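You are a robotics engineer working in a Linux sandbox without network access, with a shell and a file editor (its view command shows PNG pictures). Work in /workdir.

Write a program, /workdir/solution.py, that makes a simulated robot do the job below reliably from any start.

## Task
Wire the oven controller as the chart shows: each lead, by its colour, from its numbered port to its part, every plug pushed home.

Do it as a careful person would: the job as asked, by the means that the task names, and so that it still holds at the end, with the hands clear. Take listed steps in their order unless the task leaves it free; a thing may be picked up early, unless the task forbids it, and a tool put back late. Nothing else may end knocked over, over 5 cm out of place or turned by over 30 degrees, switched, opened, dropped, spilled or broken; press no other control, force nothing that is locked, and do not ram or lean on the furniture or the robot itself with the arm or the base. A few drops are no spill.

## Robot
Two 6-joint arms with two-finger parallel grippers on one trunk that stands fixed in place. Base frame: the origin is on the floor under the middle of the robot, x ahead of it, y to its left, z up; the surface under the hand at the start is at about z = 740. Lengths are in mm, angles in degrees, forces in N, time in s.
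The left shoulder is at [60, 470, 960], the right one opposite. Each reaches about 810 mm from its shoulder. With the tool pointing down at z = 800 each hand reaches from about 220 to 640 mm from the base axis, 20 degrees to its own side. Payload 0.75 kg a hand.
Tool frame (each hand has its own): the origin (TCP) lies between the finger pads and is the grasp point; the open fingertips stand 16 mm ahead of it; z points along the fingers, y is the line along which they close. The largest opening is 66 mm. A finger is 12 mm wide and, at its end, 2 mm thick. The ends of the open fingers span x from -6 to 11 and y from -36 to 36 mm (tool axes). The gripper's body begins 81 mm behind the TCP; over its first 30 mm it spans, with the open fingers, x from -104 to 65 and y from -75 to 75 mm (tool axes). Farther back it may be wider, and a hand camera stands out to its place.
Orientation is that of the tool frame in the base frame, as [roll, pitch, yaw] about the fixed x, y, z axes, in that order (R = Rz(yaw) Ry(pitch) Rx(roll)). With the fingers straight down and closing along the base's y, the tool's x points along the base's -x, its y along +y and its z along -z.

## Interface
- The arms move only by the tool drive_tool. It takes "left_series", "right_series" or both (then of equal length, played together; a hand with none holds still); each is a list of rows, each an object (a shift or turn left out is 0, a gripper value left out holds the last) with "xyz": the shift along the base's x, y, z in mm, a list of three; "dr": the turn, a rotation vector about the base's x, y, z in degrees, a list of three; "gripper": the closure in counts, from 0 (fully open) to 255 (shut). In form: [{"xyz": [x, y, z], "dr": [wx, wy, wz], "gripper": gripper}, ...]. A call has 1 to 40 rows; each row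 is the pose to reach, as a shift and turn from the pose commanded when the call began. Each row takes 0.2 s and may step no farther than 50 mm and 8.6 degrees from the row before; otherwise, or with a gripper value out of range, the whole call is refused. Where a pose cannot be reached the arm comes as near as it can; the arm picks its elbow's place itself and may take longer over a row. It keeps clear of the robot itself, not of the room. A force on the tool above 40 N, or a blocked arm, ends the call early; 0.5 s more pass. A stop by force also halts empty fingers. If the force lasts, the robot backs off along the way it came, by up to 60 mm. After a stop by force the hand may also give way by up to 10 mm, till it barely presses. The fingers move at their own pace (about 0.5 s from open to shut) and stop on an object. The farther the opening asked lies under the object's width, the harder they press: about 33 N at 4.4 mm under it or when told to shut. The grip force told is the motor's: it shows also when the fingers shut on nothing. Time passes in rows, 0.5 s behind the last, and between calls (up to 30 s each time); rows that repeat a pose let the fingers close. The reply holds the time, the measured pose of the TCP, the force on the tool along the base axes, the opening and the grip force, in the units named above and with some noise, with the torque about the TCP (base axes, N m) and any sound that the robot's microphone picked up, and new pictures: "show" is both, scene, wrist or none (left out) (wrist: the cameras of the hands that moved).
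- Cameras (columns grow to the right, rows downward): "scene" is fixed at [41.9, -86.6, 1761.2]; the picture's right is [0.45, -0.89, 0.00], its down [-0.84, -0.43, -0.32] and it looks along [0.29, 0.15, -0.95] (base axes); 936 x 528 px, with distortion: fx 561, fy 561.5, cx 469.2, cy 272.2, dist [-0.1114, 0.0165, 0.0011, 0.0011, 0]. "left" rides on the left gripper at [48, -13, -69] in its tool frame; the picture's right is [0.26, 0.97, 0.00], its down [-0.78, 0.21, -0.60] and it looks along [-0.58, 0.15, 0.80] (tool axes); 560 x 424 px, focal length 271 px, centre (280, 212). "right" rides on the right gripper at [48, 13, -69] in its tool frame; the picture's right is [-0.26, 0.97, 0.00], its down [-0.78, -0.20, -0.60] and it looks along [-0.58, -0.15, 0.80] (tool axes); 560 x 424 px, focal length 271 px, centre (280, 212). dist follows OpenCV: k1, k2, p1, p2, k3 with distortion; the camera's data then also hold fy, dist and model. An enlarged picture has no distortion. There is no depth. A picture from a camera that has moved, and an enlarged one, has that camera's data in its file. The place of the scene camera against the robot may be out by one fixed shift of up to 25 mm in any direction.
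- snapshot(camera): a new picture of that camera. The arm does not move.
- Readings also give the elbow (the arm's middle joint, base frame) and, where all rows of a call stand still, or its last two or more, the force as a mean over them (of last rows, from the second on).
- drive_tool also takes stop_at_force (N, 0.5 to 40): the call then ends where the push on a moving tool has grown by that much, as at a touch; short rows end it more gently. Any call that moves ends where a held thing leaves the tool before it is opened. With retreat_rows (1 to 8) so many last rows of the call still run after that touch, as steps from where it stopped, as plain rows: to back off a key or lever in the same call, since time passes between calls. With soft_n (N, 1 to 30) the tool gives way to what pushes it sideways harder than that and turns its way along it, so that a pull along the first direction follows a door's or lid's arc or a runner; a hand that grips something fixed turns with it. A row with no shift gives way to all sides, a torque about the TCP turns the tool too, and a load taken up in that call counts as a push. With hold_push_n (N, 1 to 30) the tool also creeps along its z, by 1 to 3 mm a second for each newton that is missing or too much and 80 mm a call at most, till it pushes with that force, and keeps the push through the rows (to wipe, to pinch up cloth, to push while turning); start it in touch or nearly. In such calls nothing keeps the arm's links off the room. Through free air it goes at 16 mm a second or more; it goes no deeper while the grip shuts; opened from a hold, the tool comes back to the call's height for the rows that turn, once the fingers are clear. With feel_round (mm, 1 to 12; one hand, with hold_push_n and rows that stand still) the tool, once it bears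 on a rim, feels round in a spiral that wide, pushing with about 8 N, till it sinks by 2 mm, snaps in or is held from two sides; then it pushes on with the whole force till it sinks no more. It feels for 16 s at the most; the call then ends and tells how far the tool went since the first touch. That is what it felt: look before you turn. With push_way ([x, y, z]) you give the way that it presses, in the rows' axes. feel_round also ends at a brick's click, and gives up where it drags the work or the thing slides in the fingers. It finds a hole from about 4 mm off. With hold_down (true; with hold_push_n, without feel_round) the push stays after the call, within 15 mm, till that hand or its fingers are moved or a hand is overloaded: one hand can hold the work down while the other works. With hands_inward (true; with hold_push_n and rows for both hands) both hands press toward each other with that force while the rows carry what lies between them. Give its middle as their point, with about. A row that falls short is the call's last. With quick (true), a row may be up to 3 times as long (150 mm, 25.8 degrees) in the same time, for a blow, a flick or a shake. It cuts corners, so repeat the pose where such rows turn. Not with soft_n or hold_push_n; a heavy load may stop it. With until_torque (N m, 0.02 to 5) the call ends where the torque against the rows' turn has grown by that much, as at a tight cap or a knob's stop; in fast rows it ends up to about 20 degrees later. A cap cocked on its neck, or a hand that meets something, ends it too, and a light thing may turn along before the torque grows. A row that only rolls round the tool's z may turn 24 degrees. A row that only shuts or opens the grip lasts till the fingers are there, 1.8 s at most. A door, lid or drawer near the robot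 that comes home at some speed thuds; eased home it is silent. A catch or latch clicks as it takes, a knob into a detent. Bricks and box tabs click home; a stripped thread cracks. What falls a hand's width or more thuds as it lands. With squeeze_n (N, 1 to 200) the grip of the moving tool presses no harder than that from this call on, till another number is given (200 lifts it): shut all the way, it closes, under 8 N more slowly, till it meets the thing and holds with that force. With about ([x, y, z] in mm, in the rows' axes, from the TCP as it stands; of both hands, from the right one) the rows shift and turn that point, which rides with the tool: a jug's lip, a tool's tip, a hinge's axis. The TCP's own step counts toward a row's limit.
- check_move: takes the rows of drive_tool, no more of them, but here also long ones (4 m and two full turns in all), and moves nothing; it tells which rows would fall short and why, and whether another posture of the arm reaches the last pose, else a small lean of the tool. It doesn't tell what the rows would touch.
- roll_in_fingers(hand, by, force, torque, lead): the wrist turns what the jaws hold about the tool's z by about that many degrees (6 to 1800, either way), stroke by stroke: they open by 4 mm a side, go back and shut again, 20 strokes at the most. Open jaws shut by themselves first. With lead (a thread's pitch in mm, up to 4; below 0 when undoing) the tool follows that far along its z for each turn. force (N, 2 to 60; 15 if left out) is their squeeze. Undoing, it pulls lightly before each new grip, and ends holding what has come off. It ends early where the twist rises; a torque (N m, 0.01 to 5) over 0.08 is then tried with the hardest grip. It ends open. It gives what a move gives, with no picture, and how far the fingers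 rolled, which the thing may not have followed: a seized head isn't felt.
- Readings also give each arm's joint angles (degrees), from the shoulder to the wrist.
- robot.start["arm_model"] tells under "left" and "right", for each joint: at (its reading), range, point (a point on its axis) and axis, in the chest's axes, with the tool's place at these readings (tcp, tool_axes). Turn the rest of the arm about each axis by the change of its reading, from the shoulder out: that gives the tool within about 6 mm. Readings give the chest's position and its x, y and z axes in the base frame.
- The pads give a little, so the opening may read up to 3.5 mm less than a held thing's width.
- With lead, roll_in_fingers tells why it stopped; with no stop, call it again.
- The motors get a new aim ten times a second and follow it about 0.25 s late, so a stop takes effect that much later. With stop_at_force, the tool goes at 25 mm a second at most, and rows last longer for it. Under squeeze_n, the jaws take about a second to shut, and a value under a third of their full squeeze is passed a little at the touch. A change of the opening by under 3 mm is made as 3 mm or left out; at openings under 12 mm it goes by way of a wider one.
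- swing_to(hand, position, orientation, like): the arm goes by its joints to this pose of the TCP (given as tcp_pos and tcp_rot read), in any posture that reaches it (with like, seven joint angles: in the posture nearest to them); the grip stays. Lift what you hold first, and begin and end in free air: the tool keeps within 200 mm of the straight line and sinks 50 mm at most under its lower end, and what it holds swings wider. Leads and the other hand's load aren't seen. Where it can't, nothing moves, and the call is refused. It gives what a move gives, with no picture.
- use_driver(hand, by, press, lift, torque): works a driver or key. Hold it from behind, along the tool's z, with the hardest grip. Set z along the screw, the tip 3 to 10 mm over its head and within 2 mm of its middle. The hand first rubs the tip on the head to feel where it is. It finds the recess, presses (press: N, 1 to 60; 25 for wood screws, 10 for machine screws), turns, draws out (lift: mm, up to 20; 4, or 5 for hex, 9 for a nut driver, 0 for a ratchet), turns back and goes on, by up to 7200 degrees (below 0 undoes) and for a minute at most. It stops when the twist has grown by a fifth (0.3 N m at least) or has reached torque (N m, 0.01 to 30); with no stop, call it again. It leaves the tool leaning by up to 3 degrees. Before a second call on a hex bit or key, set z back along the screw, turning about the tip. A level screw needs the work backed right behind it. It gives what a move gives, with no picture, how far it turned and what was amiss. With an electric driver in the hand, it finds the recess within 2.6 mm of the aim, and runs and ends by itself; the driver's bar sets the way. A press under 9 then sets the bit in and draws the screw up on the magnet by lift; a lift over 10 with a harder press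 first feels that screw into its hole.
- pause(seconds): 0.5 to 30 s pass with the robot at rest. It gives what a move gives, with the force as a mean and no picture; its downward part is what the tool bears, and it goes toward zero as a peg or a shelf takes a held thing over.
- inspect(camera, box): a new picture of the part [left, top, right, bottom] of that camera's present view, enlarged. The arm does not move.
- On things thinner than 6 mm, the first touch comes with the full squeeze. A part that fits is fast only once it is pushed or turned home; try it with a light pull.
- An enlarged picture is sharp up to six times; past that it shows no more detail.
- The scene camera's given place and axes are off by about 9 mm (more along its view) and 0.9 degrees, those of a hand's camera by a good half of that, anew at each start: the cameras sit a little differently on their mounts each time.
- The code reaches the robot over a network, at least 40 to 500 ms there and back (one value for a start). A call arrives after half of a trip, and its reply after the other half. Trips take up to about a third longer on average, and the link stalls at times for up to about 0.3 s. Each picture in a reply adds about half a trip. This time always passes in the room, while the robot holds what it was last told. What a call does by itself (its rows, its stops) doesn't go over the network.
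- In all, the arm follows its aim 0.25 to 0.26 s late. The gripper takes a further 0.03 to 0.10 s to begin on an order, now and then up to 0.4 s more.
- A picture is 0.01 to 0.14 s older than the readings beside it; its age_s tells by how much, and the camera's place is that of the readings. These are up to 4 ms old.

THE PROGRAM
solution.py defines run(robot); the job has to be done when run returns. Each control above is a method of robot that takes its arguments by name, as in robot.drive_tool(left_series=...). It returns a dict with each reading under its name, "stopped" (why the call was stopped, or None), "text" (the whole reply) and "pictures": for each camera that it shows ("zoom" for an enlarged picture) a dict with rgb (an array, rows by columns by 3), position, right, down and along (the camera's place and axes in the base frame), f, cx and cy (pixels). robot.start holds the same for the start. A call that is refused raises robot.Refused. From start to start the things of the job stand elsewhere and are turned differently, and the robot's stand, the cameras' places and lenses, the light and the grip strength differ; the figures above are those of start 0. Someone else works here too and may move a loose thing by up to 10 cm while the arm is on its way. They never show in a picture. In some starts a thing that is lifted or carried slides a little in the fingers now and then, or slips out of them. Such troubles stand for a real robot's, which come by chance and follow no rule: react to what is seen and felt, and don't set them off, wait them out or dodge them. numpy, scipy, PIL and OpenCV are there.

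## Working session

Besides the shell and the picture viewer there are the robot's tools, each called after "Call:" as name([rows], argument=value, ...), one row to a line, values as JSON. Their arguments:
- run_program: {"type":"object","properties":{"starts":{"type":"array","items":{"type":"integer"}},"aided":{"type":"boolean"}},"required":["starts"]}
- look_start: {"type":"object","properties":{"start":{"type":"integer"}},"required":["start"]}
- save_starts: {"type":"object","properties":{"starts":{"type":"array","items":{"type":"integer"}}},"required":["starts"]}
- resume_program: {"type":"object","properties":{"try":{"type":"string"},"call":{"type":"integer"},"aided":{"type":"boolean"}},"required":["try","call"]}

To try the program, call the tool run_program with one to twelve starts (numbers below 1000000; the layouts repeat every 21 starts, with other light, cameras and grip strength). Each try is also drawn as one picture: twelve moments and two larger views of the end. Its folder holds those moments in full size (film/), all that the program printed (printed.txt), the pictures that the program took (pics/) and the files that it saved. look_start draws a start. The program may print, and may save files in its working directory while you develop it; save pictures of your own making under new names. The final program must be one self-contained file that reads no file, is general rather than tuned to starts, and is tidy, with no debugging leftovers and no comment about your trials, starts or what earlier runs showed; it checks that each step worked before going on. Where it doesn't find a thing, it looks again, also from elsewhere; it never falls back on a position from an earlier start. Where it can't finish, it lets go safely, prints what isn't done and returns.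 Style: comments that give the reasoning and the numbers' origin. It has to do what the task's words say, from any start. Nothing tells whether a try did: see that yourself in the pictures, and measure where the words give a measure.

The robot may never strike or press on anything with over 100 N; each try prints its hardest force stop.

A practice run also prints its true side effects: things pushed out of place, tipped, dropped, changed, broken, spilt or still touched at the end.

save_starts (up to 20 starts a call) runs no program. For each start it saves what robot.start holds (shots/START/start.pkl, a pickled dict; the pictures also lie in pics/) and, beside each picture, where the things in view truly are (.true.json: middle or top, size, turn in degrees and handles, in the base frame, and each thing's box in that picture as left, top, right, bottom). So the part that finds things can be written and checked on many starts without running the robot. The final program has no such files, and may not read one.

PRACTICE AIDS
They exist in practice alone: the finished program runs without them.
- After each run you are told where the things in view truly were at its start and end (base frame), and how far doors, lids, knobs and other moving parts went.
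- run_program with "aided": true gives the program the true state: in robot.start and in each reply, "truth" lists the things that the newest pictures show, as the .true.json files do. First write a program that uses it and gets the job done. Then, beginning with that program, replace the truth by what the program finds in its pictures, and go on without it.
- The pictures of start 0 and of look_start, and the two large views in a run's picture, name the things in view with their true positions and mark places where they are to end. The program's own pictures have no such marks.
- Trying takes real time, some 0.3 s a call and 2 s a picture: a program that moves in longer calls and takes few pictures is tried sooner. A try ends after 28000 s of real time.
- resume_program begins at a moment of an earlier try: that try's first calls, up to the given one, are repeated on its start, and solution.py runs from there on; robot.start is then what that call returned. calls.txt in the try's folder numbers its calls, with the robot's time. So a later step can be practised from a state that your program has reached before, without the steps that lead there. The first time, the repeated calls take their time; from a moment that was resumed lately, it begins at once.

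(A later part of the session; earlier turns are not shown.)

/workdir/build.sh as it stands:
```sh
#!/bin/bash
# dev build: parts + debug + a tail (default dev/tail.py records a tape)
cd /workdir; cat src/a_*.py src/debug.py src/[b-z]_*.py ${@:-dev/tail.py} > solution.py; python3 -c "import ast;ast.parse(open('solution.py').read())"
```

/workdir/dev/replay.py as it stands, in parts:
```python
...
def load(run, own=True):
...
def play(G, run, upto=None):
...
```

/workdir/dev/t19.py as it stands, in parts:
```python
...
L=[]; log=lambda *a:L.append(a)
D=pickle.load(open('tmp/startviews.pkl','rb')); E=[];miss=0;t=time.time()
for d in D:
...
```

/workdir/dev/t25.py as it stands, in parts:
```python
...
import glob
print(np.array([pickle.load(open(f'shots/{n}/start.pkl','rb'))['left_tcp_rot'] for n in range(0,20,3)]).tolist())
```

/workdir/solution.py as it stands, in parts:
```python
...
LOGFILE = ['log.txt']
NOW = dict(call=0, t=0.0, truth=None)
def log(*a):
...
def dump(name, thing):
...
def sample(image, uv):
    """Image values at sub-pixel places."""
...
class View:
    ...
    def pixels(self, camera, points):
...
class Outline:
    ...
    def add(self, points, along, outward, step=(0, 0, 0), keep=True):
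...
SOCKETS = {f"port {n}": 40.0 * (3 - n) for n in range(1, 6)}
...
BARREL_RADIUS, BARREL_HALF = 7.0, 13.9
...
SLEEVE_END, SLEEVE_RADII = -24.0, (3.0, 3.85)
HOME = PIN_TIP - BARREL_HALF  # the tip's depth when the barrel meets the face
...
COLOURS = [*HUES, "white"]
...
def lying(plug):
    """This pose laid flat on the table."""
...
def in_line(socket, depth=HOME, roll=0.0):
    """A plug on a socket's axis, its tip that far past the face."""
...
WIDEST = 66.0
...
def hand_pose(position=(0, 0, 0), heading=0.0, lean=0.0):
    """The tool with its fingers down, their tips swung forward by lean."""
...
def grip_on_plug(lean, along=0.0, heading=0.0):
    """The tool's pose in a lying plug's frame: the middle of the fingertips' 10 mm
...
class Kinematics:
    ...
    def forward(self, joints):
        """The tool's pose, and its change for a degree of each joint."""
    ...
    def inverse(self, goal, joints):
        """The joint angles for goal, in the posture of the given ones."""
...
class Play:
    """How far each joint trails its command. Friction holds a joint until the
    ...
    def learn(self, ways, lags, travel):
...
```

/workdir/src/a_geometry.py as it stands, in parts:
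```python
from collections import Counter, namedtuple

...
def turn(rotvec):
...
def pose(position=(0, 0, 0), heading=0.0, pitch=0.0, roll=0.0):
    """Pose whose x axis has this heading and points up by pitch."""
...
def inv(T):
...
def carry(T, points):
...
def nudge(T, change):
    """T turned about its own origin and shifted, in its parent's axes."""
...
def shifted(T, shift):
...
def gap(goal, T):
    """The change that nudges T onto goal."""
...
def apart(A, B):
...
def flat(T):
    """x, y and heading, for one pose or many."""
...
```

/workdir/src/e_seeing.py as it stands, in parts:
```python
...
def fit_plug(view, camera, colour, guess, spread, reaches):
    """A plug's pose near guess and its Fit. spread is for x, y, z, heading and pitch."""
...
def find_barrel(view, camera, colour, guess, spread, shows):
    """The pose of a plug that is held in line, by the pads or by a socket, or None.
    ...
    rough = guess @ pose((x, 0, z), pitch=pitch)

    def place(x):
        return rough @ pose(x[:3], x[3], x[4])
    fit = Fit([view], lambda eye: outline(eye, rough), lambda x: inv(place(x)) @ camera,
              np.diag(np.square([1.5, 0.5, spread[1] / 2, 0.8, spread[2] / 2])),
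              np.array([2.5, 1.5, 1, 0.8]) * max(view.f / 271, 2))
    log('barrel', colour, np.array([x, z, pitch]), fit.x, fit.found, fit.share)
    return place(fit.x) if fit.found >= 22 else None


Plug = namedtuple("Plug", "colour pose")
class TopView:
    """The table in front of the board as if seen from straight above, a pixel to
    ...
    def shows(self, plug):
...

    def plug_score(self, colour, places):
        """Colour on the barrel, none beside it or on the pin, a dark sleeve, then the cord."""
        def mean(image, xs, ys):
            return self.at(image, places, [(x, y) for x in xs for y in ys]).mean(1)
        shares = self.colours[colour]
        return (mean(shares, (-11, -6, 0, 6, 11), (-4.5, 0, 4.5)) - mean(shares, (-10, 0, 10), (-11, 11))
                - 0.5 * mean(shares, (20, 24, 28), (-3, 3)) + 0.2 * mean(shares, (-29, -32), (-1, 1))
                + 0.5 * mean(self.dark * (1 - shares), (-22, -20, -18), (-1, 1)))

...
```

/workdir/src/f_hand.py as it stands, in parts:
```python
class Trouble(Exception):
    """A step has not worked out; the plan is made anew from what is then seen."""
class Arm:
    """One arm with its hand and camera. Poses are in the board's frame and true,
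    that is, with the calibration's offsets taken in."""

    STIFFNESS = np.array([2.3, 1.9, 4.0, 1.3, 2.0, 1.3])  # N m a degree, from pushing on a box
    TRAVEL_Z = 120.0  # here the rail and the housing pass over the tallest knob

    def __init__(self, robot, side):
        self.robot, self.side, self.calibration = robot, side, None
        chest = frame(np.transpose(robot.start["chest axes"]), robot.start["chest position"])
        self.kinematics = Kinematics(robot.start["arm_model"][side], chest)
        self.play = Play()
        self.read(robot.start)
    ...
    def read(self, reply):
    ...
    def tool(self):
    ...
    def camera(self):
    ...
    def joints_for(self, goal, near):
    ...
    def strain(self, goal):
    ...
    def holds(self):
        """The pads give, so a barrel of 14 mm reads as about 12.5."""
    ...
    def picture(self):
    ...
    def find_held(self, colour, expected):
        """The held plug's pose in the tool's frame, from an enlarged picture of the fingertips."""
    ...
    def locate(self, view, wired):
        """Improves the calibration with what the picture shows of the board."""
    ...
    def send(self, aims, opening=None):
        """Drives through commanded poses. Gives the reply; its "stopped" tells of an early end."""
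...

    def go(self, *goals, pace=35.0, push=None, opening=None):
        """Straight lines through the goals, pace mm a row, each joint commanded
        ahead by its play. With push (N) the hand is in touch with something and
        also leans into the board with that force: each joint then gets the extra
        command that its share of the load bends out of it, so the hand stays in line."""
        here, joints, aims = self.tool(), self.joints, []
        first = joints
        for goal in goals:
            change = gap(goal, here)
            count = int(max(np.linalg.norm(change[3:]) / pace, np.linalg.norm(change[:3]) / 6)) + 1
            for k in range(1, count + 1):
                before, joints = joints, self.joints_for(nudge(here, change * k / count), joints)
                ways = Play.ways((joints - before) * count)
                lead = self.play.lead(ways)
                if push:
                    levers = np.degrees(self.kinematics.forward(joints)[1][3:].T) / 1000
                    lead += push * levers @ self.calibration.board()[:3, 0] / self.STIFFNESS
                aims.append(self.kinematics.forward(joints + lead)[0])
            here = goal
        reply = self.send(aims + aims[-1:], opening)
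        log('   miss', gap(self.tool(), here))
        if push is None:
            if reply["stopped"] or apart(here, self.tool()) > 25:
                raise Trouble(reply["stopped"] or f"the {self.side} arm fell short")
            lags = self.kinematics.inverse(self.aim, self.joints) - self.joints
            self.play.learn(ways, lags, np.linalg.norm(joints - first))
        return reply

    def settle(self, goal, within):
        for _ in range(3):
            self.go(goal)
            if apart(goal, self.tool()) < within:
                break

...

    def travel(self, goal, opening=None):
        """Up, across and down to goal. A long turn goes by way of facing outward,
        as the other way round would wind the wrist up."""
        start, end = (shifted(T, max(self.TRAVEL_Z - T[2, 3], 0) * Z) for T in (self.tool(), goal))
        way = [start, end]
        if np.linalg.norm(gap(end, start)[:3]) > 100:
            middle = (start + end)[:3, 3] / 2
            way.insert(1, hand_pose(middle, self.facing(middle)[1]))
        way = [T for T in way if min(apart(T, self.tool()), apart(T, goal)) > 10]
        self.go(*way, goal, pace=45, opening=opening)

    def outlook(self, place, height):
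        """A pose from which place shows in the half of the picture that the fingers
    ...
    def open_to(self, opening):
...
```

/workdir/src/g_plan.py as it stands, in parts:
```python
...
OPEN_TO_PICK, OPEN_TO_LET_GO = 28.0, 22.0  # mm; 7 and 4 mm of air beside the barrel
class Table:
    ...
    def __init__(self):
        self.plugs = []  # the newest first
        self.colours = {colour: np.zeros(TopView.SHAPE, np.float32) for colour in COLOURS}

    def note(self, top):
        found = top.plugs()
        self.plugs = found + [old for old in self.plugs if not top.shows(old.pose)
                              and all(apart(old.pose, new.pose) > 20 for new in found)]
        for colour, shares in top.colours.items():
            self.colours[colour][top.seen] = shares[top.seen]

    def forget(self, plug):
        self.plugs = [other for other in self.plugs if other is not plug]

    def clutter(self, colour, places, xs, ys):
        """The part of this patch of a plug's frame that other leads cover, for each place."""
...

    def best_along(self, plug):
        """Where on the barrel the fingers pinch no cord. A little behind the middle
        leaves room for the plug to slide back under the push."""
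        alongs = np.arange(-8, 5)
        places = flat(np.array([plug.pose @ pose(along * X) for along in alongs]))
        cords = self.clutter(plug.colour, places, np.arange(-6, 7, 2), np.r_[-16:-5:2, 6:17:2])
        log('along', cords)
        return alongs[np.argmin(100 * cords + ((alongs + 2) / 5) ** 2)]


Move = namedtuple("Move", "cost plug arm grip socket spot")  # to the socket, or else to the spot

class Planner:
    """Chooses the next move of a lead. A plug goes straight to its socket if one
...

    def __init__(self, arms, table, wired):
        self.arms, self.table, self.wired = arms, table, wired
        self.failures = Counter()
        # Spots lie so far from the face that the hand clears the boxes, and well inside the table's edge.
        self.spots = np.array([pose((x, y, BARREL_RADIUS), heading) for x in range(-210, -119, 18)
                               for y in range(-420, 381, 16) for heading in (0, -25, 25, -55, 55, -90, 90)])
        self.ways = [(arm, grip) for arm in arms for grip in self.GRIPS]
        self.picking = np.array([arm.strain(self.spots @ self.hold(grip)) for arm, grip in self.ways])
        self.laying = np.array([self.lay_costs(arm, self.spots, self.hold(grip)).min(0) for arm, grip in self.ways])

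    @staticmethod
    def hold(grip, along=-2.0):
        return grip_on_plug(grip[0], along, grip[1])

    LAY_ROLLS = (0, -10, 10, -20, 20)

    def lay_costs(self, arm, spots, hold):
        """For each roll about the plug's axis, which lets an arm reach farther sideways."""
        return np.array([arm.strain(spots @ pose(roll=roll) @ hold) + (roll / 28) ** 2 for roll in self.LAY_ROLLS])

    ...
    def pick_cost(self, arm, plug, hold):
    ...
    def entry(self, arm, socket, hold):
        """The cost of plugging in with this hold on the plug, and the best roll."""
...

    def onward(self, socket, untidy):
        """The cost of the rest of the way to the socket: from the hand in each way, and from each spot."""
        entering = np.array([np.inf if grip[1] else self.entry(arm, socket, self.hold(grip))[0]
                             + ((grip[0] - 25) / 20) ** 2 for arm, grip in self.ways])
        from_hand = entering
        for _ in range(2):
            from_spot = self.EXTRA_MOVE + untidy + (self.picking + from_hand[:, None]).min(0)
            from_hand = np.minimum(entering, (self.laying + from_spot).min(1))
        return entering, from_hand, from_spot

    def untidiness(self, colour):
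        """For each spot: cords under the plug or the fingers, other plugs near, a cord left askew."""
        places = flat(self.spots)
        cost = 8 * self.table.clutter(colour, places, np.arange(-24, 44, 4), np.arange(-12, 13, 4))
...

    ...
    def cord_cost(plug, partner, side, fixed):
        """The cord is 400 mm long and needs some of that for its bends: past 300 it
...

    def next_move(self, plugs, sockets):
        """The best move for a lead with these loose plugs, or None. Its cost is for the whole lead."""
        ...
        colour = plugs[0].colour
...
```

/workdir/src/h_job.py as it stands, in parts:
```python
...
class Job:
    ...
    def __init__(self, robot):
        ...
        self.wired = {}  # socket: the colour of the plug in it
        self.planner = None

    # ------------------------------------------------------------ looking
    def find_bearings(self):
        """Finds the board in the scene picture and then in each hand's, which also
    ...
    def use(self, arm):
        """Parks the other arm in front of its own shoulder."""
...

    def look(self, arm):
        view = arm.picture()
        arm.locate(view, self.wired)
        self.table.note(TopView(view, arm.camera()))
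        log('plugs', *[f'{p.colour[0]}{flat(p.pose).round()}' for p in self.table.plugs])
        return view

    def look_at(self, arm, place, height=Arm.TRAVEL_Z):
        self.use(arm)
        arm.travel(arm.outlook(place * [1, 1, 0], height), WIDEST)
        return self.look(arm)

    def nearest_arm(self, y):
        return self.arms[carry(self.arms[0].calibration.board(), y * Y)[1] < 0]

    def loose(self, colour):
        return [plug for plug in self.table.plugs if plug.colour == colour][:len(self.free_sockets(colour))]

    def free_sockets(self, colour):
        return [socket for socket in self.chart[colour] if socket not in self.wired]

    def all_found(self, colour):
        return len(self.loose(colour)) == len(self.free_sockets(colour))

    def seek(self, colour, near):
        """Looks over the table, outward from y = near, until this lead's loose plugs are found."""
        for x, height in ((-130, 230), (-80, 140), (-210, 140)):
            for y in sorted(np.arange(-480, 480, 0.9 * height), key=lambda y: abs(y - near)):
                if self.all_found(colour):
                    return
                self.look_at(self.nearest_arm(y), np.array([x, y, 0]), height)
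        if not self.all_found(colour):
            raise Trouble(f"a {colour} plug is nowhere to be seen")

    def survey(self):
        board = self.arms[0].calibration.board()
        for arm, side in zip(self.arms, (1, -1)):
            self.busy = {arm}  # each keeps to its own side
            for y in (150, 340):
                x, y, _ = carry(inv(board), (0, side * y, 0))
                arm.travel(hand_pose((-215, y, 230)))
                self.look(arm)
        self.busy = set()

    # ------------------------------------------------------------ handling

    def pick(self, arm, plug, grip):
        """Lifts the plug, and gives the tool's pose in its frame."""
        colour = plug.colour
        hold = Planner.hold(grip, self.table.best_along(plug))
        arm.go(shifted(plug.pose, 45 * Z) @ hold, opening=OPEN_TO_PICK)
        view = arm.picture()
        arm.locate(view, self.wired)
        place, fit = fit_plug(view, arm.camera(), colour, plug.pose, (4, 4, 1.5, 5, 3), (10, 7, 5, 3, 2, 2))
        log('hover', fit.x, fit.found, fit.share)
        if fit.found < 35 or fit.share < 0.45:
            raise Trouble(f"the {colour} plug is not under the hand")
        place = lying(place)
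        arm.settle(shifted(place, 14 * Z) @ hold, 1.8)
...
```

```bash
cd /workdir && grep -h " barrel " runs/011_*/log.txt | awk '{print $4, $(NF-1), $NF}' | sort | awk '{printf "%s:%s/%s ",$1,$2,$3}'; echo; grep -h " hover " runs/011_*/log.txt | awk '{printf "%s/%s ", $(NF-1), $NF}'
python3 - <<'E'
p='src/f_hand.py'; s=open(p).read()
s=s.replace("STIFFNESS = np.array([2.3, 1.9, 4.0, 1.3, 2.0, 1.3])  # N m a degree, from pushing on a box","STIFFNESS = np.array([2.7, 4.0, 6.0, 1.1, 1.8, 1.3])  # N m a degree: the readings' torque over the joints' lag")
a=s.index('    def go(self'); b=s.index('    def settle(')
s=s[:a]+'''    def go(self, *goals, pace=35.0, ways=None, push=None, opening=None, within=25.0):
        """Straight lines through the goals, pace mm a row, each joint commanded
        ahead by its play in the way it turns (or in the given ways). With push, a
        force in N, the hand is in touch with something: each joint then also gets
        the command that its share of that load bends out of it, so the hand stays in line."""
        here, joints, aims = self.tool(), self.joints, []
        first = joints
        for goal in goals:
            change = gap(goal, here)
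            count = int(max(np.linalg.norm(change[3:]) / pace, np.linalg.norm(change[:3]) / 6)) + 1
            for k in range(1, count + 1):
                before, joints = joints, self.joints_for(nudge(here, change * k / count), joints)
                turning = Play.ways((joints - before) * count) if ways is None else ways
                lead = self.play.lead(turning)
                if push is not None:
                    levers = np.degrees(self.kinematics.forward(joints)[1][3:].T) / 1000
                    lead += levers @ self.calibration.board()[:3, :3] @ push / self.STIFFNESS
                aims.append(self.kinematics.forward(joints + lead)[0])
            here = goal
        reply = self.send(aims + aims[-1:], opening)
        log('   miss', gap(self.tool(), here))
        if push is None:
            if reply["stopped"] or apart(here, self.tool()) > within:
                raise Trouble(f"the {self.side} hand was held back")
            moved = (self.joints - first) * turning > 0.03
            lags = self.kinematics.inverse(self.aim, self.joints) - self.joints
            self.play.learn(turning if ways is None else turning * moved, lags, np.linalg.norm(joints - first))
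        return reply

    def creep(self, *goals):
        """A call for each 20 mm, so that a cord drawing taut is felt before it is tugged."""
        for goal in goals:
            start = self.tool()
            change = gap(goal, start)
            count = int(np.linalg.norm(change[3:]) / 20) + 1
            for k in range(1, count + 1):
                self.go(nudge(start, change * k / count), within=11)

'''+s[b:]
s=s.replace("def travel(self, goal, opening=None):","def travel(self, goal, opening=None, wary=False):")
s=s.replace('''        self.go(*way, goal, pace=45, opening=opening)
''','''        if wary:
            self.creep(*way, goal)
        else:
            self.go(*way, goal, pace=45, opening=opening)
''')
open(p,'w').write(s)

p='src/e_seeing.py'; s=open(p).read()
s=s.replace('''    def plug_score(self''','''    def behind(self, colour, points):
        """How much of this colour shows in the line of sight through points at any height; NaN where unseen."""
        eye = self.camera[:3, 3]
        landing = eye + (points - eye) * (eye[2] - BARREL_RADIUS) / (eye[2] - points[..., 2:])
        uv = np.clip(landing[..., 1::-1] - self.CORNER[::-1], -9, 9999)
        inside = ((uv > 0) & (uv < self.SHAPE[::-1])).all(-1) & (sample(np.float32(self.seen), uv) > 0.99)
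        return np.where(inside, sample(self.colours[colour], uv), np.nan)

    def plug_score(self''')
s=s.replace("    return place(fit.x) if fit.found >= 22 else None","    return place(fit.x) if fit.found >= 22 and fit.share > 0.5 else None")
s+='''

class Cords:
    """Other leads' cords round a lying plug. A cord is where every view shows its
    colour in the line of sight, which finds hanging ones as well as lying ones."""

    GRID = np.stack(np.meshgrid(np.arange(-24, 47, 2), np.arange(-20, 21, 2), np.arange(-4, 39, 3),
                                indexing="ij"), -1)

    def __init__(self, plug, tops):
        points = carry(plug.pose, self.GRID)
        agreed = [np.fmin.reduce([top.behind(colour, points) for top in tops])
                  for colour in COLOURS if colour != plug.colour]
        filled = np.nan_to_num(agreed).max(0)
        self.x, self.y = self.GRID[..., 0, 0], self.GRID[..., 0, 1]
        self.any_height = filled.max(2)
        self.low = (filled * (self.GRID[..., 2] < 11)).max(2)  # on the table or on the barrel

    def near(self):
        """Whether a cord comes where the fingers or the pin could catch it."""
        return (self.any_height[(np.abs(self.y) <= 14) & (self.x > -14)] > 0.5).sum() >= 4

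    def way_in(self, random):
        """Where along the barrel, and how far aside, the shut fingertips come down
        clear of cords. A little behind the middle leaves room to slide under the push."""
        def cost(along, aside):
            lengthwise = np.exp(-((self.x - along) / 8) ** 4)
            tips, swept = lengthwise * np.exp(-((self.y - aside) / 5) ** 2), lengthwise * (np.abs(self.y) < 15)
            return (np.average(self.any_height, weights=tips) + 2 * np.average(self.low, weights=swept)
                    + ((along + 2) / 30) ** 2 + (aside / 40) ** 2 + 0.01 * random.random())
        return min(((along, aside) for along in range(-8, 5, 2) for aside in range(-8, 9, 2)), key=lambda at: cost(*at))
'''
open(p,'w').write(s)

p='src/g_plan.py'; s=open(p).read()
s=s.replace('''        self.plugs = found + [old for old in self.plugs if not top.shows(old.pose)
                              and all(apart(old.pose, new.pose) > 20 for new in found)]
''','''
        def gone(old):
            return (any(new.colour == old.colour and apart(old.pose, new.pose) < 15 for new in found)
                    or top.shows(old.pose) and top.plug_score(old.colour, flat(old.pose))[0] < 0.6)
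        self.plugs = found + [old for old in self.plugs if not gone(old)]
''')
a=s.index('    def best_along('); b=s.index('Move = namedtuple')
s=s[:a].rstrip()+'''


def threat(places, socket, other):
    """0 to 1 for plugs lying at these places: how much the cord from socket to other
    will be in the way. It runs about like a Bezier arch 120 mm deep, and hangs in
    the air for the first 100 mm, where it would come between the fingers."""
    t = np.linspace(-0.05, 0.5, 12)
    x = SLEEVE_END - BARREL_HALF - 480 * t * (1 - t)
    y = SOCKETS[socket] + (SOCKETS[other] - SOCKETS[socket]) * t * t * (3 - 2 * t)
    away = np.hypot(places[..., :1] - x, places[..., 1:2] - y) / (18 + 30 * t)
    return (np.interp(t, (0.2, 0.35), (1, 0.3)) * np.exp(-0.5 * away ** 2)).max(-1)


'''+s[b:]
a=s.index('    def __init__(self, arms, table, wired):'); b=s.index('    @staticmethod\n    def hold(')
s=s[:a]+'''    def __init__(self, arms, table, chart, wired):
        self.table, self.chart, self.wired = table, chart, wired
        self.failures = Counter()
        # Spots lie so far from the face that the hand clears the boxes, and well inside the table's edge.
        self.spots = np.array([pose((x, y, BARREL_RADIUS), heading) for x in range(-200, -119, 16)
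                               for y in range(-420, 381, 16) for heading in (0, -25, 25, -55, 55, -90, 90)])
        self.ways = [(arm, grip) for arm in arms for grip in self.GRIPS]
        self.laying = np.array([self.lay_costs(arm, self.spots, self.hold(grip)).min(0) for arm, grip in self.ways])

'''+s[b:]
a=s.index('    def onward('); b=s.index('    def untidiness(')
s=s[:a]+'''    def picking(self, partner):
        """The cost of picking up in each way from each spot. The cord is stiff enough
        to swing a plug that is let go about half way round to pointing away from partner."""
        places = flat(self.spots)
        natural = np.degrees(np.arctan2(places[:, 1] - partner[1, 3], 130))
        swung = self.spots.copy()
        swung[:, :3, :3] = turn(np.outer(natural - places[:, 2], Z) / 2) @ swung[:, :3, :3]
        costs = np.array([[arm.strain(spots @ self.hold(grip)) for arm, grip in self.ways]
                          for spots in (self.spots, swung)])
        return np.minimum(costs.mean(0), costs.min(0) + self.EXTRA_MOVE)

    def onward(self, socket, partner, untidy):
        """The cost of the rest of the way to the socket: straight in, and at best,
        from the hand in each way; and from each spot."""
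        entering = np.array([np.inf if grip[1] else self.entry(arm, socket, self.hold(grip))[0]
                             + ((grip[0] - 25) / 20) ** 2 for arm, grip in self.ways])
        picking, from_hand = self.picking(partner), entering
        for _ in range(2):
            from_spot = self.EXTRA_MOVE + untidy + (picking + from_hand[:, None]).min(0)
            from_hand = np.minimum(entering, (self.laying + from_spot).min(1))
        return entering, from_hand, from_spot

'''+s[b:]
a=s.index('    def next_move(')
s=s[:a]+'''    def free_sockets(self, colour):
        return sorted((socket for socket in self.chart[colour] if socket not in self.wired), key=SOCKETS.get)

    def loose(self, colour):
        """The lead's loose plugs as far as they are known, from right to left like its free sockets."""
        newest = [plug for plug in self.table.plugs if plug.colour == colour][:len(self.free_sockets(colour))]
        return sorted(newest, key=lambda plug: plug.pose[1, 3])

    def all_found(self, colour):
        return len(self.loose(colour)) == len(self.free_sockets(colour))

    def moves(self, colour, danger=0.0):
        """The possible moves of this lead, the best first, each with the cost of the
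        whole lead. danger is a further cost for each spot."""
        sockets, free, plugs = sorted(self.chart[colour], key=SOCKETS.get), self.free_sockets(colour), self.loose(colour)
        others = [sockets[1 - sockets.index(socket)] for socket in free]
        partners = [plug.pose for plug in plugs[::-1]] if len(plugs) == 2 else [in_line(others[0])]
        untidy = self.untidiness(colour) + danger
        routes = [self.onward(socket, partner, untidy + 3 * threat(flat(self.spots), other, socket))
                  for socket, other, partner in zip(free, others, partners)]
        failed = np.array([self.failures[colour, arm.side, grip] for arm, grip in self.ways])
        picks = [failed + [self.pick_cost(arm, plug.pose, self.hold(grip)) for arm, grip in self.ways]
                 for plug in plugs]
        moves = []
        for k, (plug, socket, other, partner) in enumerate(zip(plugs, free, others, partners)):
            entering, _, from_spot = routes[k]
            side = 1 if socket == sockets[1] else -1
            cord, seating, rest = self.cord_cost(self.spots, in_line(other), side, True), 0, 0
            if len(plugs) == 2:
                # From a spot, either end may be plugged in first.
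                seating = self.cord_cost(in_line(socket), partner, side, False)
                cord = self.cord_cost(self.spots, partner, side, False) + np.minimum(seating, cord)
                rest = min((picks[1 - k] + routes[1 - k][1]).min(), 20)
            for way, (arm, grip) in enumerate(self.ways):
                lift, costs = rest + picks[k][way], self.laying[way] + from_spot + cord
                moves += [Move(lift + entering[way] + seating, plug, arm, grip, socket, None),
                          Move(lift + costs.min(), plug, arm, grip, None, self.spots[costs.argmin()])]
        return sorted((move for move in moves if np.isfinite(move.cost)), key=lambda move: move.cost)

    def next_move(self, colour):
        """The lead's best move; but first, plugs that its cord would come to hang over are moved away."""
        moves = self.moves(colour)
        if not moves:
            raise Trouble(f"neither hand can get at the {colour} plugs")
        socket = moves[0].socket
        if socket is not None:
            other, = set(self.chart[colour]) - {socket}
            for plug in (plug for lead in self.chart if lead != colour and self.all_found(lead)
                         for plug in self.loose(lead)):
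                if threat(flat(plug.pose), socket, other) > 0.6 and self.failures[plug.colour, socket] < 2:
                    danger = sum(4 * threat(flat(self.spots), *ends) for ends in permutations(self.chart[colour]))
                    away = [move for move in self.moves(plug.colour, danger) if move.plug is plug and not move.socket]
                    if away:
                        return away[0]._replace(clears=socket)
        return moves[0]

    def next_lead(self, colours):
        """Of these, the first in the order that lays the fewest cords over loose plugs."""
        def harm(first, later):
            ys = [SOCKETS[socket] for socket in self.chart[first]] + [plug.pose[1, 3] for plug in self.loose(first)]
            return sum(max(threat(flat(plug.pose), *ends) for ends in permutations(self.chart[first]))
                       + 0.15 * (min(ys) < plug.pose[1, 3] < max(ys))  # the lead is dragged past it
                       for plug in self.loose(later))
        harms = {pair: harm(*pair) for pair in permutations(colours, 2)}
        return min(permutations(colours), key=lambda order: sum(harms[pair] for pair in combinations(order, 2)))[0]
'''
s=s.replace('''Move = namedtuple("Move", "cost plug arm grip socket spot")  # to the socket, or else to the spot''','''# A move goes to the socket, or else to the spot; clears names the socket that it makes way for.
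Move = namedtuple("Move", "cost plug arm grip socket spot clears", defaults=[None])''')
open(p,'w').write(s)
E
sed -i 's/^from collections import Counter, namedtuple/from collections import Counter, namedtuple\nfrom itertools import combinations, permutations/' src/a_geometry.py
python3 - <<'E'
p='/workdir/src/h_job.py'; s=open(p).read()
s=s.replace('''        self.planner = None
''','''        self.snapped = set()  # the sockets whose plug was heard going home
        self.planner = None
        self.random = np.random.default_rng(0)
''')
a=s.index('    def look(self, arm):')
s=s[:a]+'''    def look(self, arm):
        view = arm.picture()
        arm.locate(view, self.wired)
        top = TopView(view, arm.camera())
        self.table.note(top)
        log('plugs', *[f'{p.colour[0]}{flat(p.pose).round()}' for p in self.table.plugs])
        return top

    def look_at(self, arm, place, height=Arm.TRAVEL_Z):
        self.use(arm)
        arm.travel(arm.outlook(place * [1, 1, 0], height), WIDEST)
        return self.look(arm)

    def nearest_arm(self, y):
        left, right = self.arms
        return left if carry(left.calibration.board(), y * Y)[1] > 0 else right

    def seek(self, colour):
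        """Looks over the table, outward from where the lead was last, until its loose plugs are found."""
        near = self.table.last_y.get(colour, 0)
        for x, height in ((-130, 200), (-70, 130), (-210, 130)):
            for y in sorted(np.arange(near % height - 4 * height, 480, height), key=lambda y: abs(y - near)):
                if y > -520 and not self.planner.all_found(colour):
                    self.look_at(self.nearest_arm(y), np.array([x, y, 0]), height)
        if not self.planner.all_found(colour):
            raise Trouble(f"a {colour} plug is nowhere to be seen")

    def survey(self):
        board = self.arms[0].calibration.board()
        for arm, side in zip(self.arms, (1, -1)):
            for y in (150, 340):
                arm.travel(hand_pose((-215, carry(inv(board), side * y * Y)[1], 230)))
                self.look(arm)
        self.busy = set()  # each now stands well on its own side

    # ------------------------------------------------------------ handling

    def pick(self, move, top):
        """Lifts the plug. Gives the tool's pose in its frame, and whether other cords were near."""
        arm, colour = move.arm, move.plug.colour
        arm.go(shifted(move.plug.pose, 47 * Z) @ Planner.hold(move.grip), opening=OPEN_TO_PICK)
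        view = arm.picture()
        arm.locate(view, self.wired)
        place, fit = fit_plug(view, arm.camera(), colour, move.plug.pose, (4, 4, 1.5, 5, 3), (10, 7, 5, 3, 2, 2))
        log('hover', fit.x, fit.found, fit.share)
        if fit.found < 35 or fit.share < 0.45:
            raise Trouble(f"the {colour} plug is not under the hand")
        place = lying(place)
        cords = Cords(Plug(colour, place), [top, TopView(view, arm.camera())])
        along, aside = cords.way_in(self.random)
        log('cords', cords.near(), along, aside, cords.any_height.sum(), cords.low.sum())
        dump('cords.pkl', (NOW['call'], cords.any_height, cords.low, along, aside))
        hold = Planner.hold(move.grip, along)

        def over(height, aside=0, back=0):
            return place @ pose((-back, aside, height)) @ hold

        # The fingers come down shut and open just over the barrel. So they comb any
        # cord that hangs there aside, instead of closing round it together with the plug.
        arm.open_to(0)
        arm.go(over(40, aside), over(15, aside), pace=15)
        arm.open_to(OPEN_TO_PICK)
        if apart(over(14), arm.tool()) > 2.5:
            arm.go(over(12))
        arm.go(over(0.5))
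        self.table.forget(move.plug)
        arm.open_to(0)
        log('at grasp', gap(arm.tool() @ inv(hold), place), arm.opening)
        if not arm.holds():
            raise Trouble(f"the fingers closed to {arm.opening} mm, not on the {colour} barrel")
        if cords.near():
            arm.go(over(8), over(14, back=55), pace=15)  # draws the pin out from under them
        return hold, cords.near()

    def lay(self, arm, colour, hold, spot, wary):
        roll = Planner.LAY_ROLLS[self.planner.lay_costs(arm, spot, hold).argmin()]
        # A rolled hand has to stay so high that its lower finger can open over the table.
        down = shifted(spot, (1 + 13 * np.sin(np.radians(abs(roll)))) * Z) @ pose(roll=roll)
        arm.travel(shifted(down, 22 * Z) @ hold, wary=wary)
        arm.go(down @ inv(arm.find_held(colour, inv(hold))), pace=12)
        self.let_go(arm)
        self.table.last_y[colour] = spot[1, 3]
        self.look_at(arm, spot[:3, 3])

    def plug_in(self, arm, colour, hold, socket, wary):
        """Lines the plug up by the hand's camera, which sees both it and the board, and pushes it in."""
        arm.travel(in_line(socket, -22, self.planner.entry(arm, socket, hold)[1]) @ hold, wary=wary)
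        # The socket's mouth takes a pin that is 2 mm off; should it miss twice, the aim is varied.
        for aside in ((0, 0), (0, 0), (0, 1.5), (0, -1.5), (1.5, 0), (-1.5, 0)):
            hold = inv(arm.find_held(colour, inv(hold)))
            cost, roll = self.planner.entry(arm, socket, hold)
            log('entry', socket, cost, roll)
            if not np.isfinite(cost):
                raise Trouble(f"the {colour} plug has shifted too far in the fingers")
            line = shifted(in_line(socket, 0, roll), (0, *aside)) @ hold
            arm.go(shifted(line, -16 * X))
            arm.locate(arm.picture(), self.wired)
            if self.push(arm, socket, line, 0) > 6:
                self.wired[socket] = colour
                return self.let_go(arm)
            arm.go(shifted(line, -22 * X), push=0 * X)
        raise Trouble(f"the {colour} plug does not enter {socket}")

    def push(self, arm, socket, line, touch, step=3.0):
        """Pushes a plug on in short steps until it snaps home, and gives the depth
        reached. line is the tool's pose for depth 0, touch the depth at which the
        push begins to be felt."""
        def depth():
            return arm.tool()[0, 3] - line[0, 3]

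        # Each joint keeps to one way throughout, so its friction stays the same and
        # can be read off on the way in.
        ways = Play.ways(arm.joints_for(shifted(line, 20 * X), arm.joints) - arm.joints_for(line, arm.joints))
        frictions = []
        for short in (11, 6, 1.5):
            arm.go(shifted(line, (touch - short) * X), ways=ways)
            frictions.append(arm.force)
        force = np.zeros(3)
        for _ in range(30):
            before = depth()
            reply = arm.go(shifted(line, (before + step) * X), ways=ways, push=force)
            log('PUSH', force[0], arm.tool()[:3, 3] - line[:3, 3], 0, reply.get('heard'), force[1:], arm.force - np.median(frictions, axis=0))
            if depth() > HOME - 6 and "snap" in (reply.get("heard") or ""):
                self.snapped.add(socket)
                break
            stuck_on_face = depth() < 4 and force[0] > 3
            if reply["stopped"] or depth() > HOME + 4 or force[0] > 30 or stuck_on_face and depth() < before + 1:
                break
            # What the plug falls short is made up by force, at the arm's 1.2 N a mm. A load
            # from the side would jam the pin, so half of it is given way to at each step.
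            force[0] = max(0, force[0] + 1.2 * (before + step - depth()))
            if depth() > 8:
                force[1:] += 0.5 * (arm.force - np.median(frictions, axis=0))[1:]
            elif force[0] < 3:
                frictions.append(arm.force)
        if not reply["stopped"]:
            arm.go(arm.tool(), push=0 * X)
        return depth()

    def press_home(self, socket, standing, step):
        """Pushes a plug that stands out by its shoulder, with the fingers round the
        sleeve: there it cannot slide through them. At 20 degrees' lean their front edges are upright."""
        hold = grip_on_plug(20, -BARREL_HALF - 5)
        cost, roll, arm = min((*self.planner.entry(arm, socket, hold), k) for k, arm in enumerate(self.arms))
        arm = self.arms[arm]
        line, touch = in_line(socket, 0, roll) @ hold, HOME - standing
        self.use(arm)
        arm.travel(shifted(line, (touch - 16, 0, 25)), OPEN_TO_LET_GO)
        arm.locate(arm.picture(), self.wired)
        arm.go(shifted(line, (touch - 16) * X))
        arm.open_to(2 * SLEEVE_RADII[1])
        self.push(arm, socket, line, touch, step)
        self.let_go(arm)

    def let_go(self, arm):
        """Opens and rises clear, first back along the fingers."""
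        arm.open_to(max(OPEN_TO_LET_GO, arm.opening))
        clear = shifted(arm.tool(), -20 * arm.tool()[:3, 2])
        arm.go(clear, shifted(clear, 25 * Z), push=0 * X)

    def carry_out(self, move, top):
        arm, colour = move.arm, move.plug.colour
        hold = Planner.hold(move.grip)
        try:
            hold, wary = self.pick(move, top)
            if move.socket is None:
                self.lay(arm, colour, hold, move.spot, wary)
            else:
                self.plug_in(arm, colour, hold, move.socket, wary)
        except Trouble:
            self.planner.failures[colour, arm.side, move.grip] += 0.5
            try:
                if arm.holds() and apart(arm.tool(), move.plug.pose) > 25:
                    arm.travel(move.plug.pose @ pose((-15, 0, 6)) @ hold)  # back to where it lay
            finally:
                self.let_go(arm)
            raise

    # ------------------------------------------------------------ checking

    def standing_out(self, top, socket):
        """How far the plug in this socket is from home, or None if the picture does not show it there."""
        plug = find_barrel(top.view, top.camera, self.wired[socket], in_line(socket, HOME - 4), (9, 0.8, 1.5),
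                           lambda points: top.view.shows(top.view.pixels(top.camera, points)))
        log('seat', socket, None if plug is None else -BARREL_HALF - plug[0, 3])
        return None if plug is None else -BARREL_HALF - plug[0, 3]

    def secure(self, socket, arm, top=None):
        """Sees to it that this plug is home. One that has come out is struck off the wired ones.
        Gives the last view, which may serve for the next socket."""
        standing = None if top is None else self.standing_out(top, socket)
        for step in (3, 6, 9, None):
            for aside in (0, 45, -45):
                if standing is None:
                    top = self.look_at(arm, np.array([-55, SOCKETS[socket] + aside, 0]), 105)
                    standing = self.standing_out(top, socket)
            if standing is None:
                self.table.last_y[self.wired.pop(socket)] = SOCKETS[socket]
                self.snapped.discard(socket)
                return top
            # The pictures tell the gap to about 1 mm. A plug that was not heard gets one more push.
            if standing < 2.5 and (socket in self.snapped or step != 3):
                self.snapped.add(socket)
                return top
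            self.snapped.discard(socket)
            if step is not None:
                self.press_home(socket, standing, step)
                arm, = self.busy
                standing = None
        raise Trouble(f"the plug in {socket} does not go home")

    def check_all(self):
        """Later leads may have tugged at earlier ones, so every plug is looked at again."""
        top = None
        for socket in sorted(self.wired, key=SOCKETS.get):
            near = top is not None and abs(top.camera[1, 3] - SOCKETS[socket]) < 140
            top = self.secure(socket, self.nearest_arm(SOCKETS[socket]), top if near else None)

    # ------------------------------------------------------------ the whole

    def advance(self, colour):
        """One move for this lead, planned again after a fresh look at the plug."""
        looked = top = None
        for _ in range(6):
            self.seek(colour)
            move = self.planner.next_move(colour)
            log('MOVE', move.plug.colour, flat(move.plug.pose), move.arm.side, move.grip, move.socket or flat(move.spot), move.cost, move.clears)
            if looked and self.busy == {looked.arm} == {move.arm} and apart(looked.plug.pose, move.plug.pose) < 25:
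                self.planner.failures[move.plug.colour, move.clears] += 1
                self.carry_out(move, top)
                return move.socket and self.secure(move.socket, move.arm)
            looked, top = move, self.look_at(move.arm, move.plug.pose[:3, 3])
        raise Trouble(f"the {colour} plugs do not lie still")

    def wire(self):
        self.find_bearings()
        self.survey()
        self.chart = {"blue": ("port 1", "GAS"), "green": ("port 2", "FONTE"), "red": ("port 3", "FAISCA"),
                      "yellow": ("port 4", "SONDA"), "white": ("port 5", "ALARME")}
        self.planner = Planner(self.arms, self.table, self.chart, self.wired)
        self.work()

    def work(self):
        troubles, colour = Counter(), None
        for _ in range(self.MOST_MOVES):
            try:
                open_leads = [lead for lead in self.chart if self.planner.free_sockets(lead)]
                if not open_leads:
                    self.check_all()
                    if len(self.snapped) == len(SOCKETS):
                        return
                    continue
                # A lead is finished before the next is begun, unless it keeps giving trouble.
                least = min(troubles[lead] // 3 for lead in open_leads)
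                if colour not in open_leads or troubles[colour] // 3 > least:
                    colour = self.planner.next_lead([lead for lead in open_leads if troubles[lead] // 3 == least])
                self.advance(colour)
            except Trouble as trouble:
                print("Trying again:", trouble)
                log('TROUBLE', trouble)
                troubles[colour] += 1
                if sum(troubles.values()) > 8:
                    break


def run(robot):
    job = Job(robot)
    job.wire()
    job.use(None)
    print(len(job.snapped), 'home')
'''
open(p,'w').write(s)
p='/workdir/src/g_plan.py'; s=open(p).read()
s=s.replace('''        self.plugs = []  # the newest first
''','''        self.plugs = []  # the newest first
        self.last_y = {}  # colour: where to begin looking for a plug that has gone missing
''')
s=s.replace('''        self.plugs = found + [old for old in self.plugs if not gone(old)]
''','''        for old in filter(gone, self.plugs):
            self.forget(old)
        self.plugs = found + self.plugs
''')
s=s.replace('''        self.plugs = [other for other in self.plugs if other is not plug]
''','''        self.plugs = [other for other in self.plugs if other is not plug]
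        self.last_y[plug.colour] = plug.pose[1, 3]
''')
open(p,'w').write(s)
E
cd /workdir; ./build.sh && cat > dev/t20.py <<'E'
# offline planner check on the truth of the saved starts
import pickle,time,sys
exec(open('solution.py').read()); LOGFILE[0]=None
L=[]; log=lambda *a:L.append(a)
class R:
    def __init__(s,n): s.start=pickle.load(open(f'shots/{n}/start.pkl','rb'))
    def snapshot(s,camera): return s.start
D=pickle.load(open('tmp/startviews.pkl','rb'))
for n in map(int,sys.argv[1:]):
    job=Job(R(n)); job.find_bearings(); t=time.time()
    job.table.plugs=[Plug(c,P) for c,P in [d for d in D if d['n']==n][0]['plugs']]
    chart = {"blue": ("port 1", "GAS"), "green": ("port 2", "FONTE"), "red": ("port 3", "FAISCA"), "yellow": ("port 4", "SONDA"), "white": ("port 5", "ALARME")}
    pl=Planner(job.arms,job.table,chart,job.wired)
    print(n,'board',job.arms[0].calibration.state[1:3].round(),len(job.table.plugs),end=': ')
    col=None
    for k in range(24):
        op=[c for c in chart if pl.free_sockets(c)]
        if not op: break
        if col not in op: col=pl.next_lead(op); print('|',end=' ')
        try: m=pl.next_move(col)
        except Trouble as e: print(e); break
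        pl.failures[m.plug.colour,m.clears]+=1
        print(f"{'*' if m.clears else ''}{m.plug.colour[0]}{m.plug.pose[1,3]:.0f}{m.arm.side[0].upper()}{m.grip[0]}>"+(m.socket.replace('port ','') if m.socket else '(%.0f,%.0f,%.0f)'%tuple(flat(m.spot))),end=' ')
        job.table.forget(m.plug)
        if m.socket: job.wired[m.socket]=m.plug.colour
        else: job.table.plugs.insert(0,Plug(m.plug.colour,m.spot))
    print(k,'moves',round(time.time()-t))
E
python3 dev/t20.py $(seq 0 19)
```

```text
blue:31/0.56 blue:42/0.75 blue:43/0.75 blue:44/0.79 blue:64/0.91 blue:70/1.0 blue:70/1.0 blue:70/1.0 green:30/0.54 green:36/0.63 green:36/0.64 green:37/0.64 green:39/0.67 green:69/0.99 green:70/1.0 red:39/0.68 red:39/0.71 red:40/0.68 red:44/0.8 red:44/0.83 red:45/0.85 red:67/0.96 red:70/1.0 red:70/1.0 white:39/0.68 yellow:40/0.7 yellow:41/0.73 yellow:41/0.75 yellow:42/0.74 yellow:42/0.75 yellow:43/0.83 yellow:44/0.79 yellow:44/0.86 yellow:46/0.79 yellow:47/0.82 yellow:49/0.94 yellow:50/0.85 yellow:55/0.93 yellow:70/1.0 yellow:70/1.0 yellow:70/1.0 yellow:70/1.0 yellow:70/1.0 yellow:70/1.0 
95/0.96 87/0.9 95/0.94 87/0.9 87/0.88 85/0.88 84/0.87 81/0.84 91/0.9 88/0.91 81/0.82 89/0.9 78/0.8 83/0.86 85/0.86 87/0.9 80/0.79 95/0.98 82/0.83 89/0.9 68/0.69 94/0.95 87/0.9 84/0.85 84/0.85 85/0.86 84/0.87 61/0.63 0 board [493.  15.] 10: | y-174R15>(-200,-4,0) y-222R20>4 y-4L25>SONDA | b-98R25>GAS neither hand can get at the blue plugs
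4 moves 1
1 board [541. 123.] 10: | y-190R30>(-200,-20,0) y-237R20>(-200,-148,0) y-148L30>4 y-20L20>SONDA | b-120R30>GAS b-69L25>1 | w27L30>(-200,-132,0) w81L30>5 w-132R25>ALARME | r218L20>(-200,-84,25) r259L25>3 r-84R25>FAISCA | g-358R30>(-200,-116,0) g-408R15>(-200,-164,0) g-116L30>(-200,76,0) g-164L30>2 g76L20>FONTE 17 moves 2
2 board [543.  20.] 10: | b-49R30>(-200,12,0) b-98R25>GAS b12L25>1 | w73L30>(-200,-116,-25) w124L30>5 *g-349R30>(-200,76,25) w-116R20>ALARME | y-213R30>(-200,-4,0) y-263R30>4 y-4L25>SONDA | r290L30>(-200,-36,0) r337L30>3 r-36R25>FAISCA | g-394R30>(-200,-20,0) g-20L30>2 g76L25>FONTE 16 moves 2
3 board [495.  21.] 10: | *y-209R30>(-200,-276,0) b-75R25>GAS b-22L25>1 | g-326R30>(-200,76,25) g-377R25>2 *r320L8>(-200,-36,0) g76L25>FONTE | w146L30>(-200,-116,-25) w182L30>5 w-116R20>ALARME | y-161R30>(-200,12,0) y-276R30>4 y12L25>SONDA | r371L15>3 r-36R25>FAISCA 15 moves 2
4 board [497.  13.] 10: | w47L30>(-200,-116,-25) *b-109R25>(-200,-372,-25) w96L30>5 *g-384R15>(-120,12,0) w-116R20>ALARME | g12L25>(-184,60,0) g60L20>(-152,12,0) g12L20>(-184,60,0) g60L20>(-152,12,0) g12L20>(-184,60,0) g60L20>(-152,12,0) g12L20>(-184,60,0) g60L20>(-152,12,0) g12L20>(-184,60,0) g60L20>(-152,12,0) g12L20>(-184,60,0) g60L20>(-152,12,0) g12L20>(-184,60,0) g60L20>(-152,12,0) g12L20>(-184,60,0) g60L20>(-152,12,0) g12L20>(-184,60,0) g60L20>(-152,12,0) g12L20>(-184,60,0) 23 moves 3
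5 board [495.  23.] 10: | *y-168R30>(-200,28,0) b-94R25>GAS b-42L30>1 | w114L30>(-200,-116,-25) w164L25>5 w-116R20>ALARME | y-219R30>4 y28L25>SONDA | g-266R30>(-200,76,25) g-311R30>2 g76L25>FONTE | r227L20>(-200,-36,0) r279L30>3 r-36R25>FAISCA 14 moves 2
6 board [494.  19.] 9: | *y-185R0>(-200,-100,-25) b-64R25>GAS *w91L30>(-200,-148,-25) b-13L25>1 | y-100L30>SONDA y-133R25>4 | r285L8>(-200,-36,0) r-36R25>FAISCA neither hand can get at the red plugs
8 moves 1
7 board [486.  17.] 10: | w101L30>(-200,-116,-25) w147L30>5 w-116R20>ALARME | y-183R8>(-200,-20,-25) *b5L30>(-200,-116,-25) y-230R30>4 y-20L25>SONDA | b-116R25>GAS b44L25>1 | r252L30>(-200,-36,0) r296L30>3 *g-305R8>(-200,60,0) r-36R25>FAISCA | g-356R8>(-200,-36,0) g-36L30>2 g60L25>FONTE 16 moves 2
8 board [538.  23.] 10: | w74L25>(-200,-116,0) w120L25>5 w-116R20>ALARME | b-50R30>GAS b-0L30>1 | y-170R30>(-200,-4,0) y-219R30>4 y-4L25>SONDA | r254L8>(-200,-20,25) r305L15>3 r-20R25>FAISCA | g-271R30>(-200,76,25) g-322R25>(-200,-20,0) g-20L30>2 g76L25>FONTE 15 moves 2
9 board [543. 127.] 10: | w36L20>(-200,-148,0) *b-87L30>(-200,-100,0) w85L20>5 *g-364R30>(-136,12,25) w-148R25>ALARME | g-313R20>(-200,-148,0) g-148L30>2 g12L20>FONTE | *y-204R30>(-200,-4,25) b-100R30>GAS b-39L25>1 | y-250R30>(-200,-132,0) y-132L30>4 y-4L20>SONDA | r277L8>(-200,-84,25) r329L15>3 r-84R25>FAISCA 17 moves 2
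10 board [538.  76.] 10: | b-31R30>GAS b18L25>1 | y-153R20>(-200,-4,0) y-195R20>4 *w186L15>(-200,188,0) y-4L25>SONDA | r302L8>(-200,-36,25) r352L15>3 r-36R25>FAISCA | g-316R8>(-200,-84,0) g-361R0>(-200,-148,-25) g-84L30>(-200,76,0) g-148L30>2 g76L20>FONTE | w138L15>(-200,-116,0) w188L30>5 w-116R25>ALARME 17 moves 2
11 board [496.  22.] 10: | y-189R30>(-200,-4,0) *b-50L30>(-200,188,0) y-236R30>4 y-4L25>SONDA | w81L30>(-200,-116,-25) w128L20>(-200,-20,0) *b-94R30>(-200,44,25) w-20R25>5 *g-369R30>(-120,12,0) w-116R20>ALARME | g-320R30>2 *r288L30>(-168,-36,0) g12L25>FONTE | r243L30>3 r-36R25>FAISCA | b188L25>1 b44R30>GAS 17 moves 2
12 board [498.  15.] 10: | w72L30>(-200,-148,-25) *b-120R0>(-200,-372,-25) w123L30>5 *g-359R30>(-120,12,0) w-148R20>ALARME | g-314R30>2 *r300L8>(-200,-36,0) g12L25>FONTE | y-202R30>(-200,12,0) y-256R30>4 y12L25>SONDA | b-372R25>GAS b-67R30>(-200,28,0) b28L25>1 | r352L0>(-200,124,0) r124L30>3 r-36R25>FAISCA 17 moves 2
13 board [546. 118.] 10: | y-140R30>(-200,-4,25) y-182R25>(-200,-132,0) *b-15L30>(-200,204,25) y-132L30>4 y-4L20>SONDA | w55L20>(-200,-148,0) w106L25>5 w-148R25>ALARME | b204L25>1 b-61R30>GAS | r291L8>(-200,-84,25) r341L15>3 r-84R25>FAISCA | g-319R30>(-200,-84,0) g-360R30>(-200,-132,0) g-84L15>(-200,76,0) g-132L25>2 g76L20>FONTE 18 moves 2
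14 board [544.  22.] 10: | y-157R25>(-200,44,25) *b-2L30>(-200,140,0) y-205R20>4 y44L25>SONDA | w95L30>(-200,-116,-25) w156L25>(-200,-4,0) w-4R30>5 w-116R20>ALARME | b140L25>1 b-53R25>GAS | g-299R30>(-200,76,25) g-350R30>2 *r252L0>(-200,364,25) g76L25>FONTE | r205L30>(-200,-36,0) r364L30>3 r-36R25>FAISCA 17 moves 2
15 board [544.  72.] 10: | w66L30>(-200,-132,-25) *y-95R30>(-200,-4,0) w115L30>5 *g-399R15>(-184,44,0) *g-349R8>(-200,-68,0) w-132R25>ALARME | b-40L30>(-200,-116,0) b12L25>1 b-116R25>GAS | r259L8>(-200,-116,0) r309L0>(-200,140,0) r140L30>3 r-116R25>FAISCA | g-68L30>2 g44L20>FONTE | y-145R30>(-200,-84,0) y-84L30>4 y-4L25>SONDA 18 moves 2
16 board [544. 119.] 10: | w45L30>(-200,-148,0) w97L30>5 *g-379R15>(-200,-100,0) w-148R25>ALARME | b-55L30>GAS b-19L25>1 | y-134R30>(-200,-4,25) y-4L20>SONDA neither hand can get at the yellow plugs
8 moves 1
17 board [498.  20.] 10: | *y-207R30>(-200,-276,0) b-77R25>GAS b-37R30>1 | w87L30>(-200,-116,-25) w136L30>5 *g-377R8>(-120,-4,-25) w-116R20>ALARME | g-331R8>(-200,-36,0) g-4L25>FONTE g-36L30>2 | y-155R30>(-200,-4,0) y-276R30>4 y-4L25>SONDA | r219L30>(-200,-36,0) r267L30>3 r-36R20>FAISCA 16 moves 2
18 board [543.  76.] 10: | *w183L8>(-200,188,0) y-126L30>SONDA y-172R30>4 | b-15R30>GAS b31L25>1 | r281L15>(-200,-36,25) r330L25>3 r-36R25>FAISCA | g-350R30>(-200,28,25) g-399R30>(-120,-4,25) g28L20>FONTE g-4L30>2 | w136L30>(-200,-116,0) w188L30>5 w-116R25>ALARME 15 moves 2
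19 board [549. 119.] 10: | b-74L30>GAS b-22L25>1 | y-149R25>(-200,-4,0) y-191R20>(-200,-132,0) y-132L30>4 y-4L20>SONDA | w38L30>(-200,-148,0) w90L30>5 *g-374R30>(-120,-4,25) w-148R25>ALARME | g-322R30>(-200,-116,0) g-4L20>(-200,76,0) g-116L25>2 g76L20>FONTE | r211L8>(-200,-84,25) r261L0>(-200,92,0) r92L30>3 r-84R25>FAISCA 18 moves 2
```

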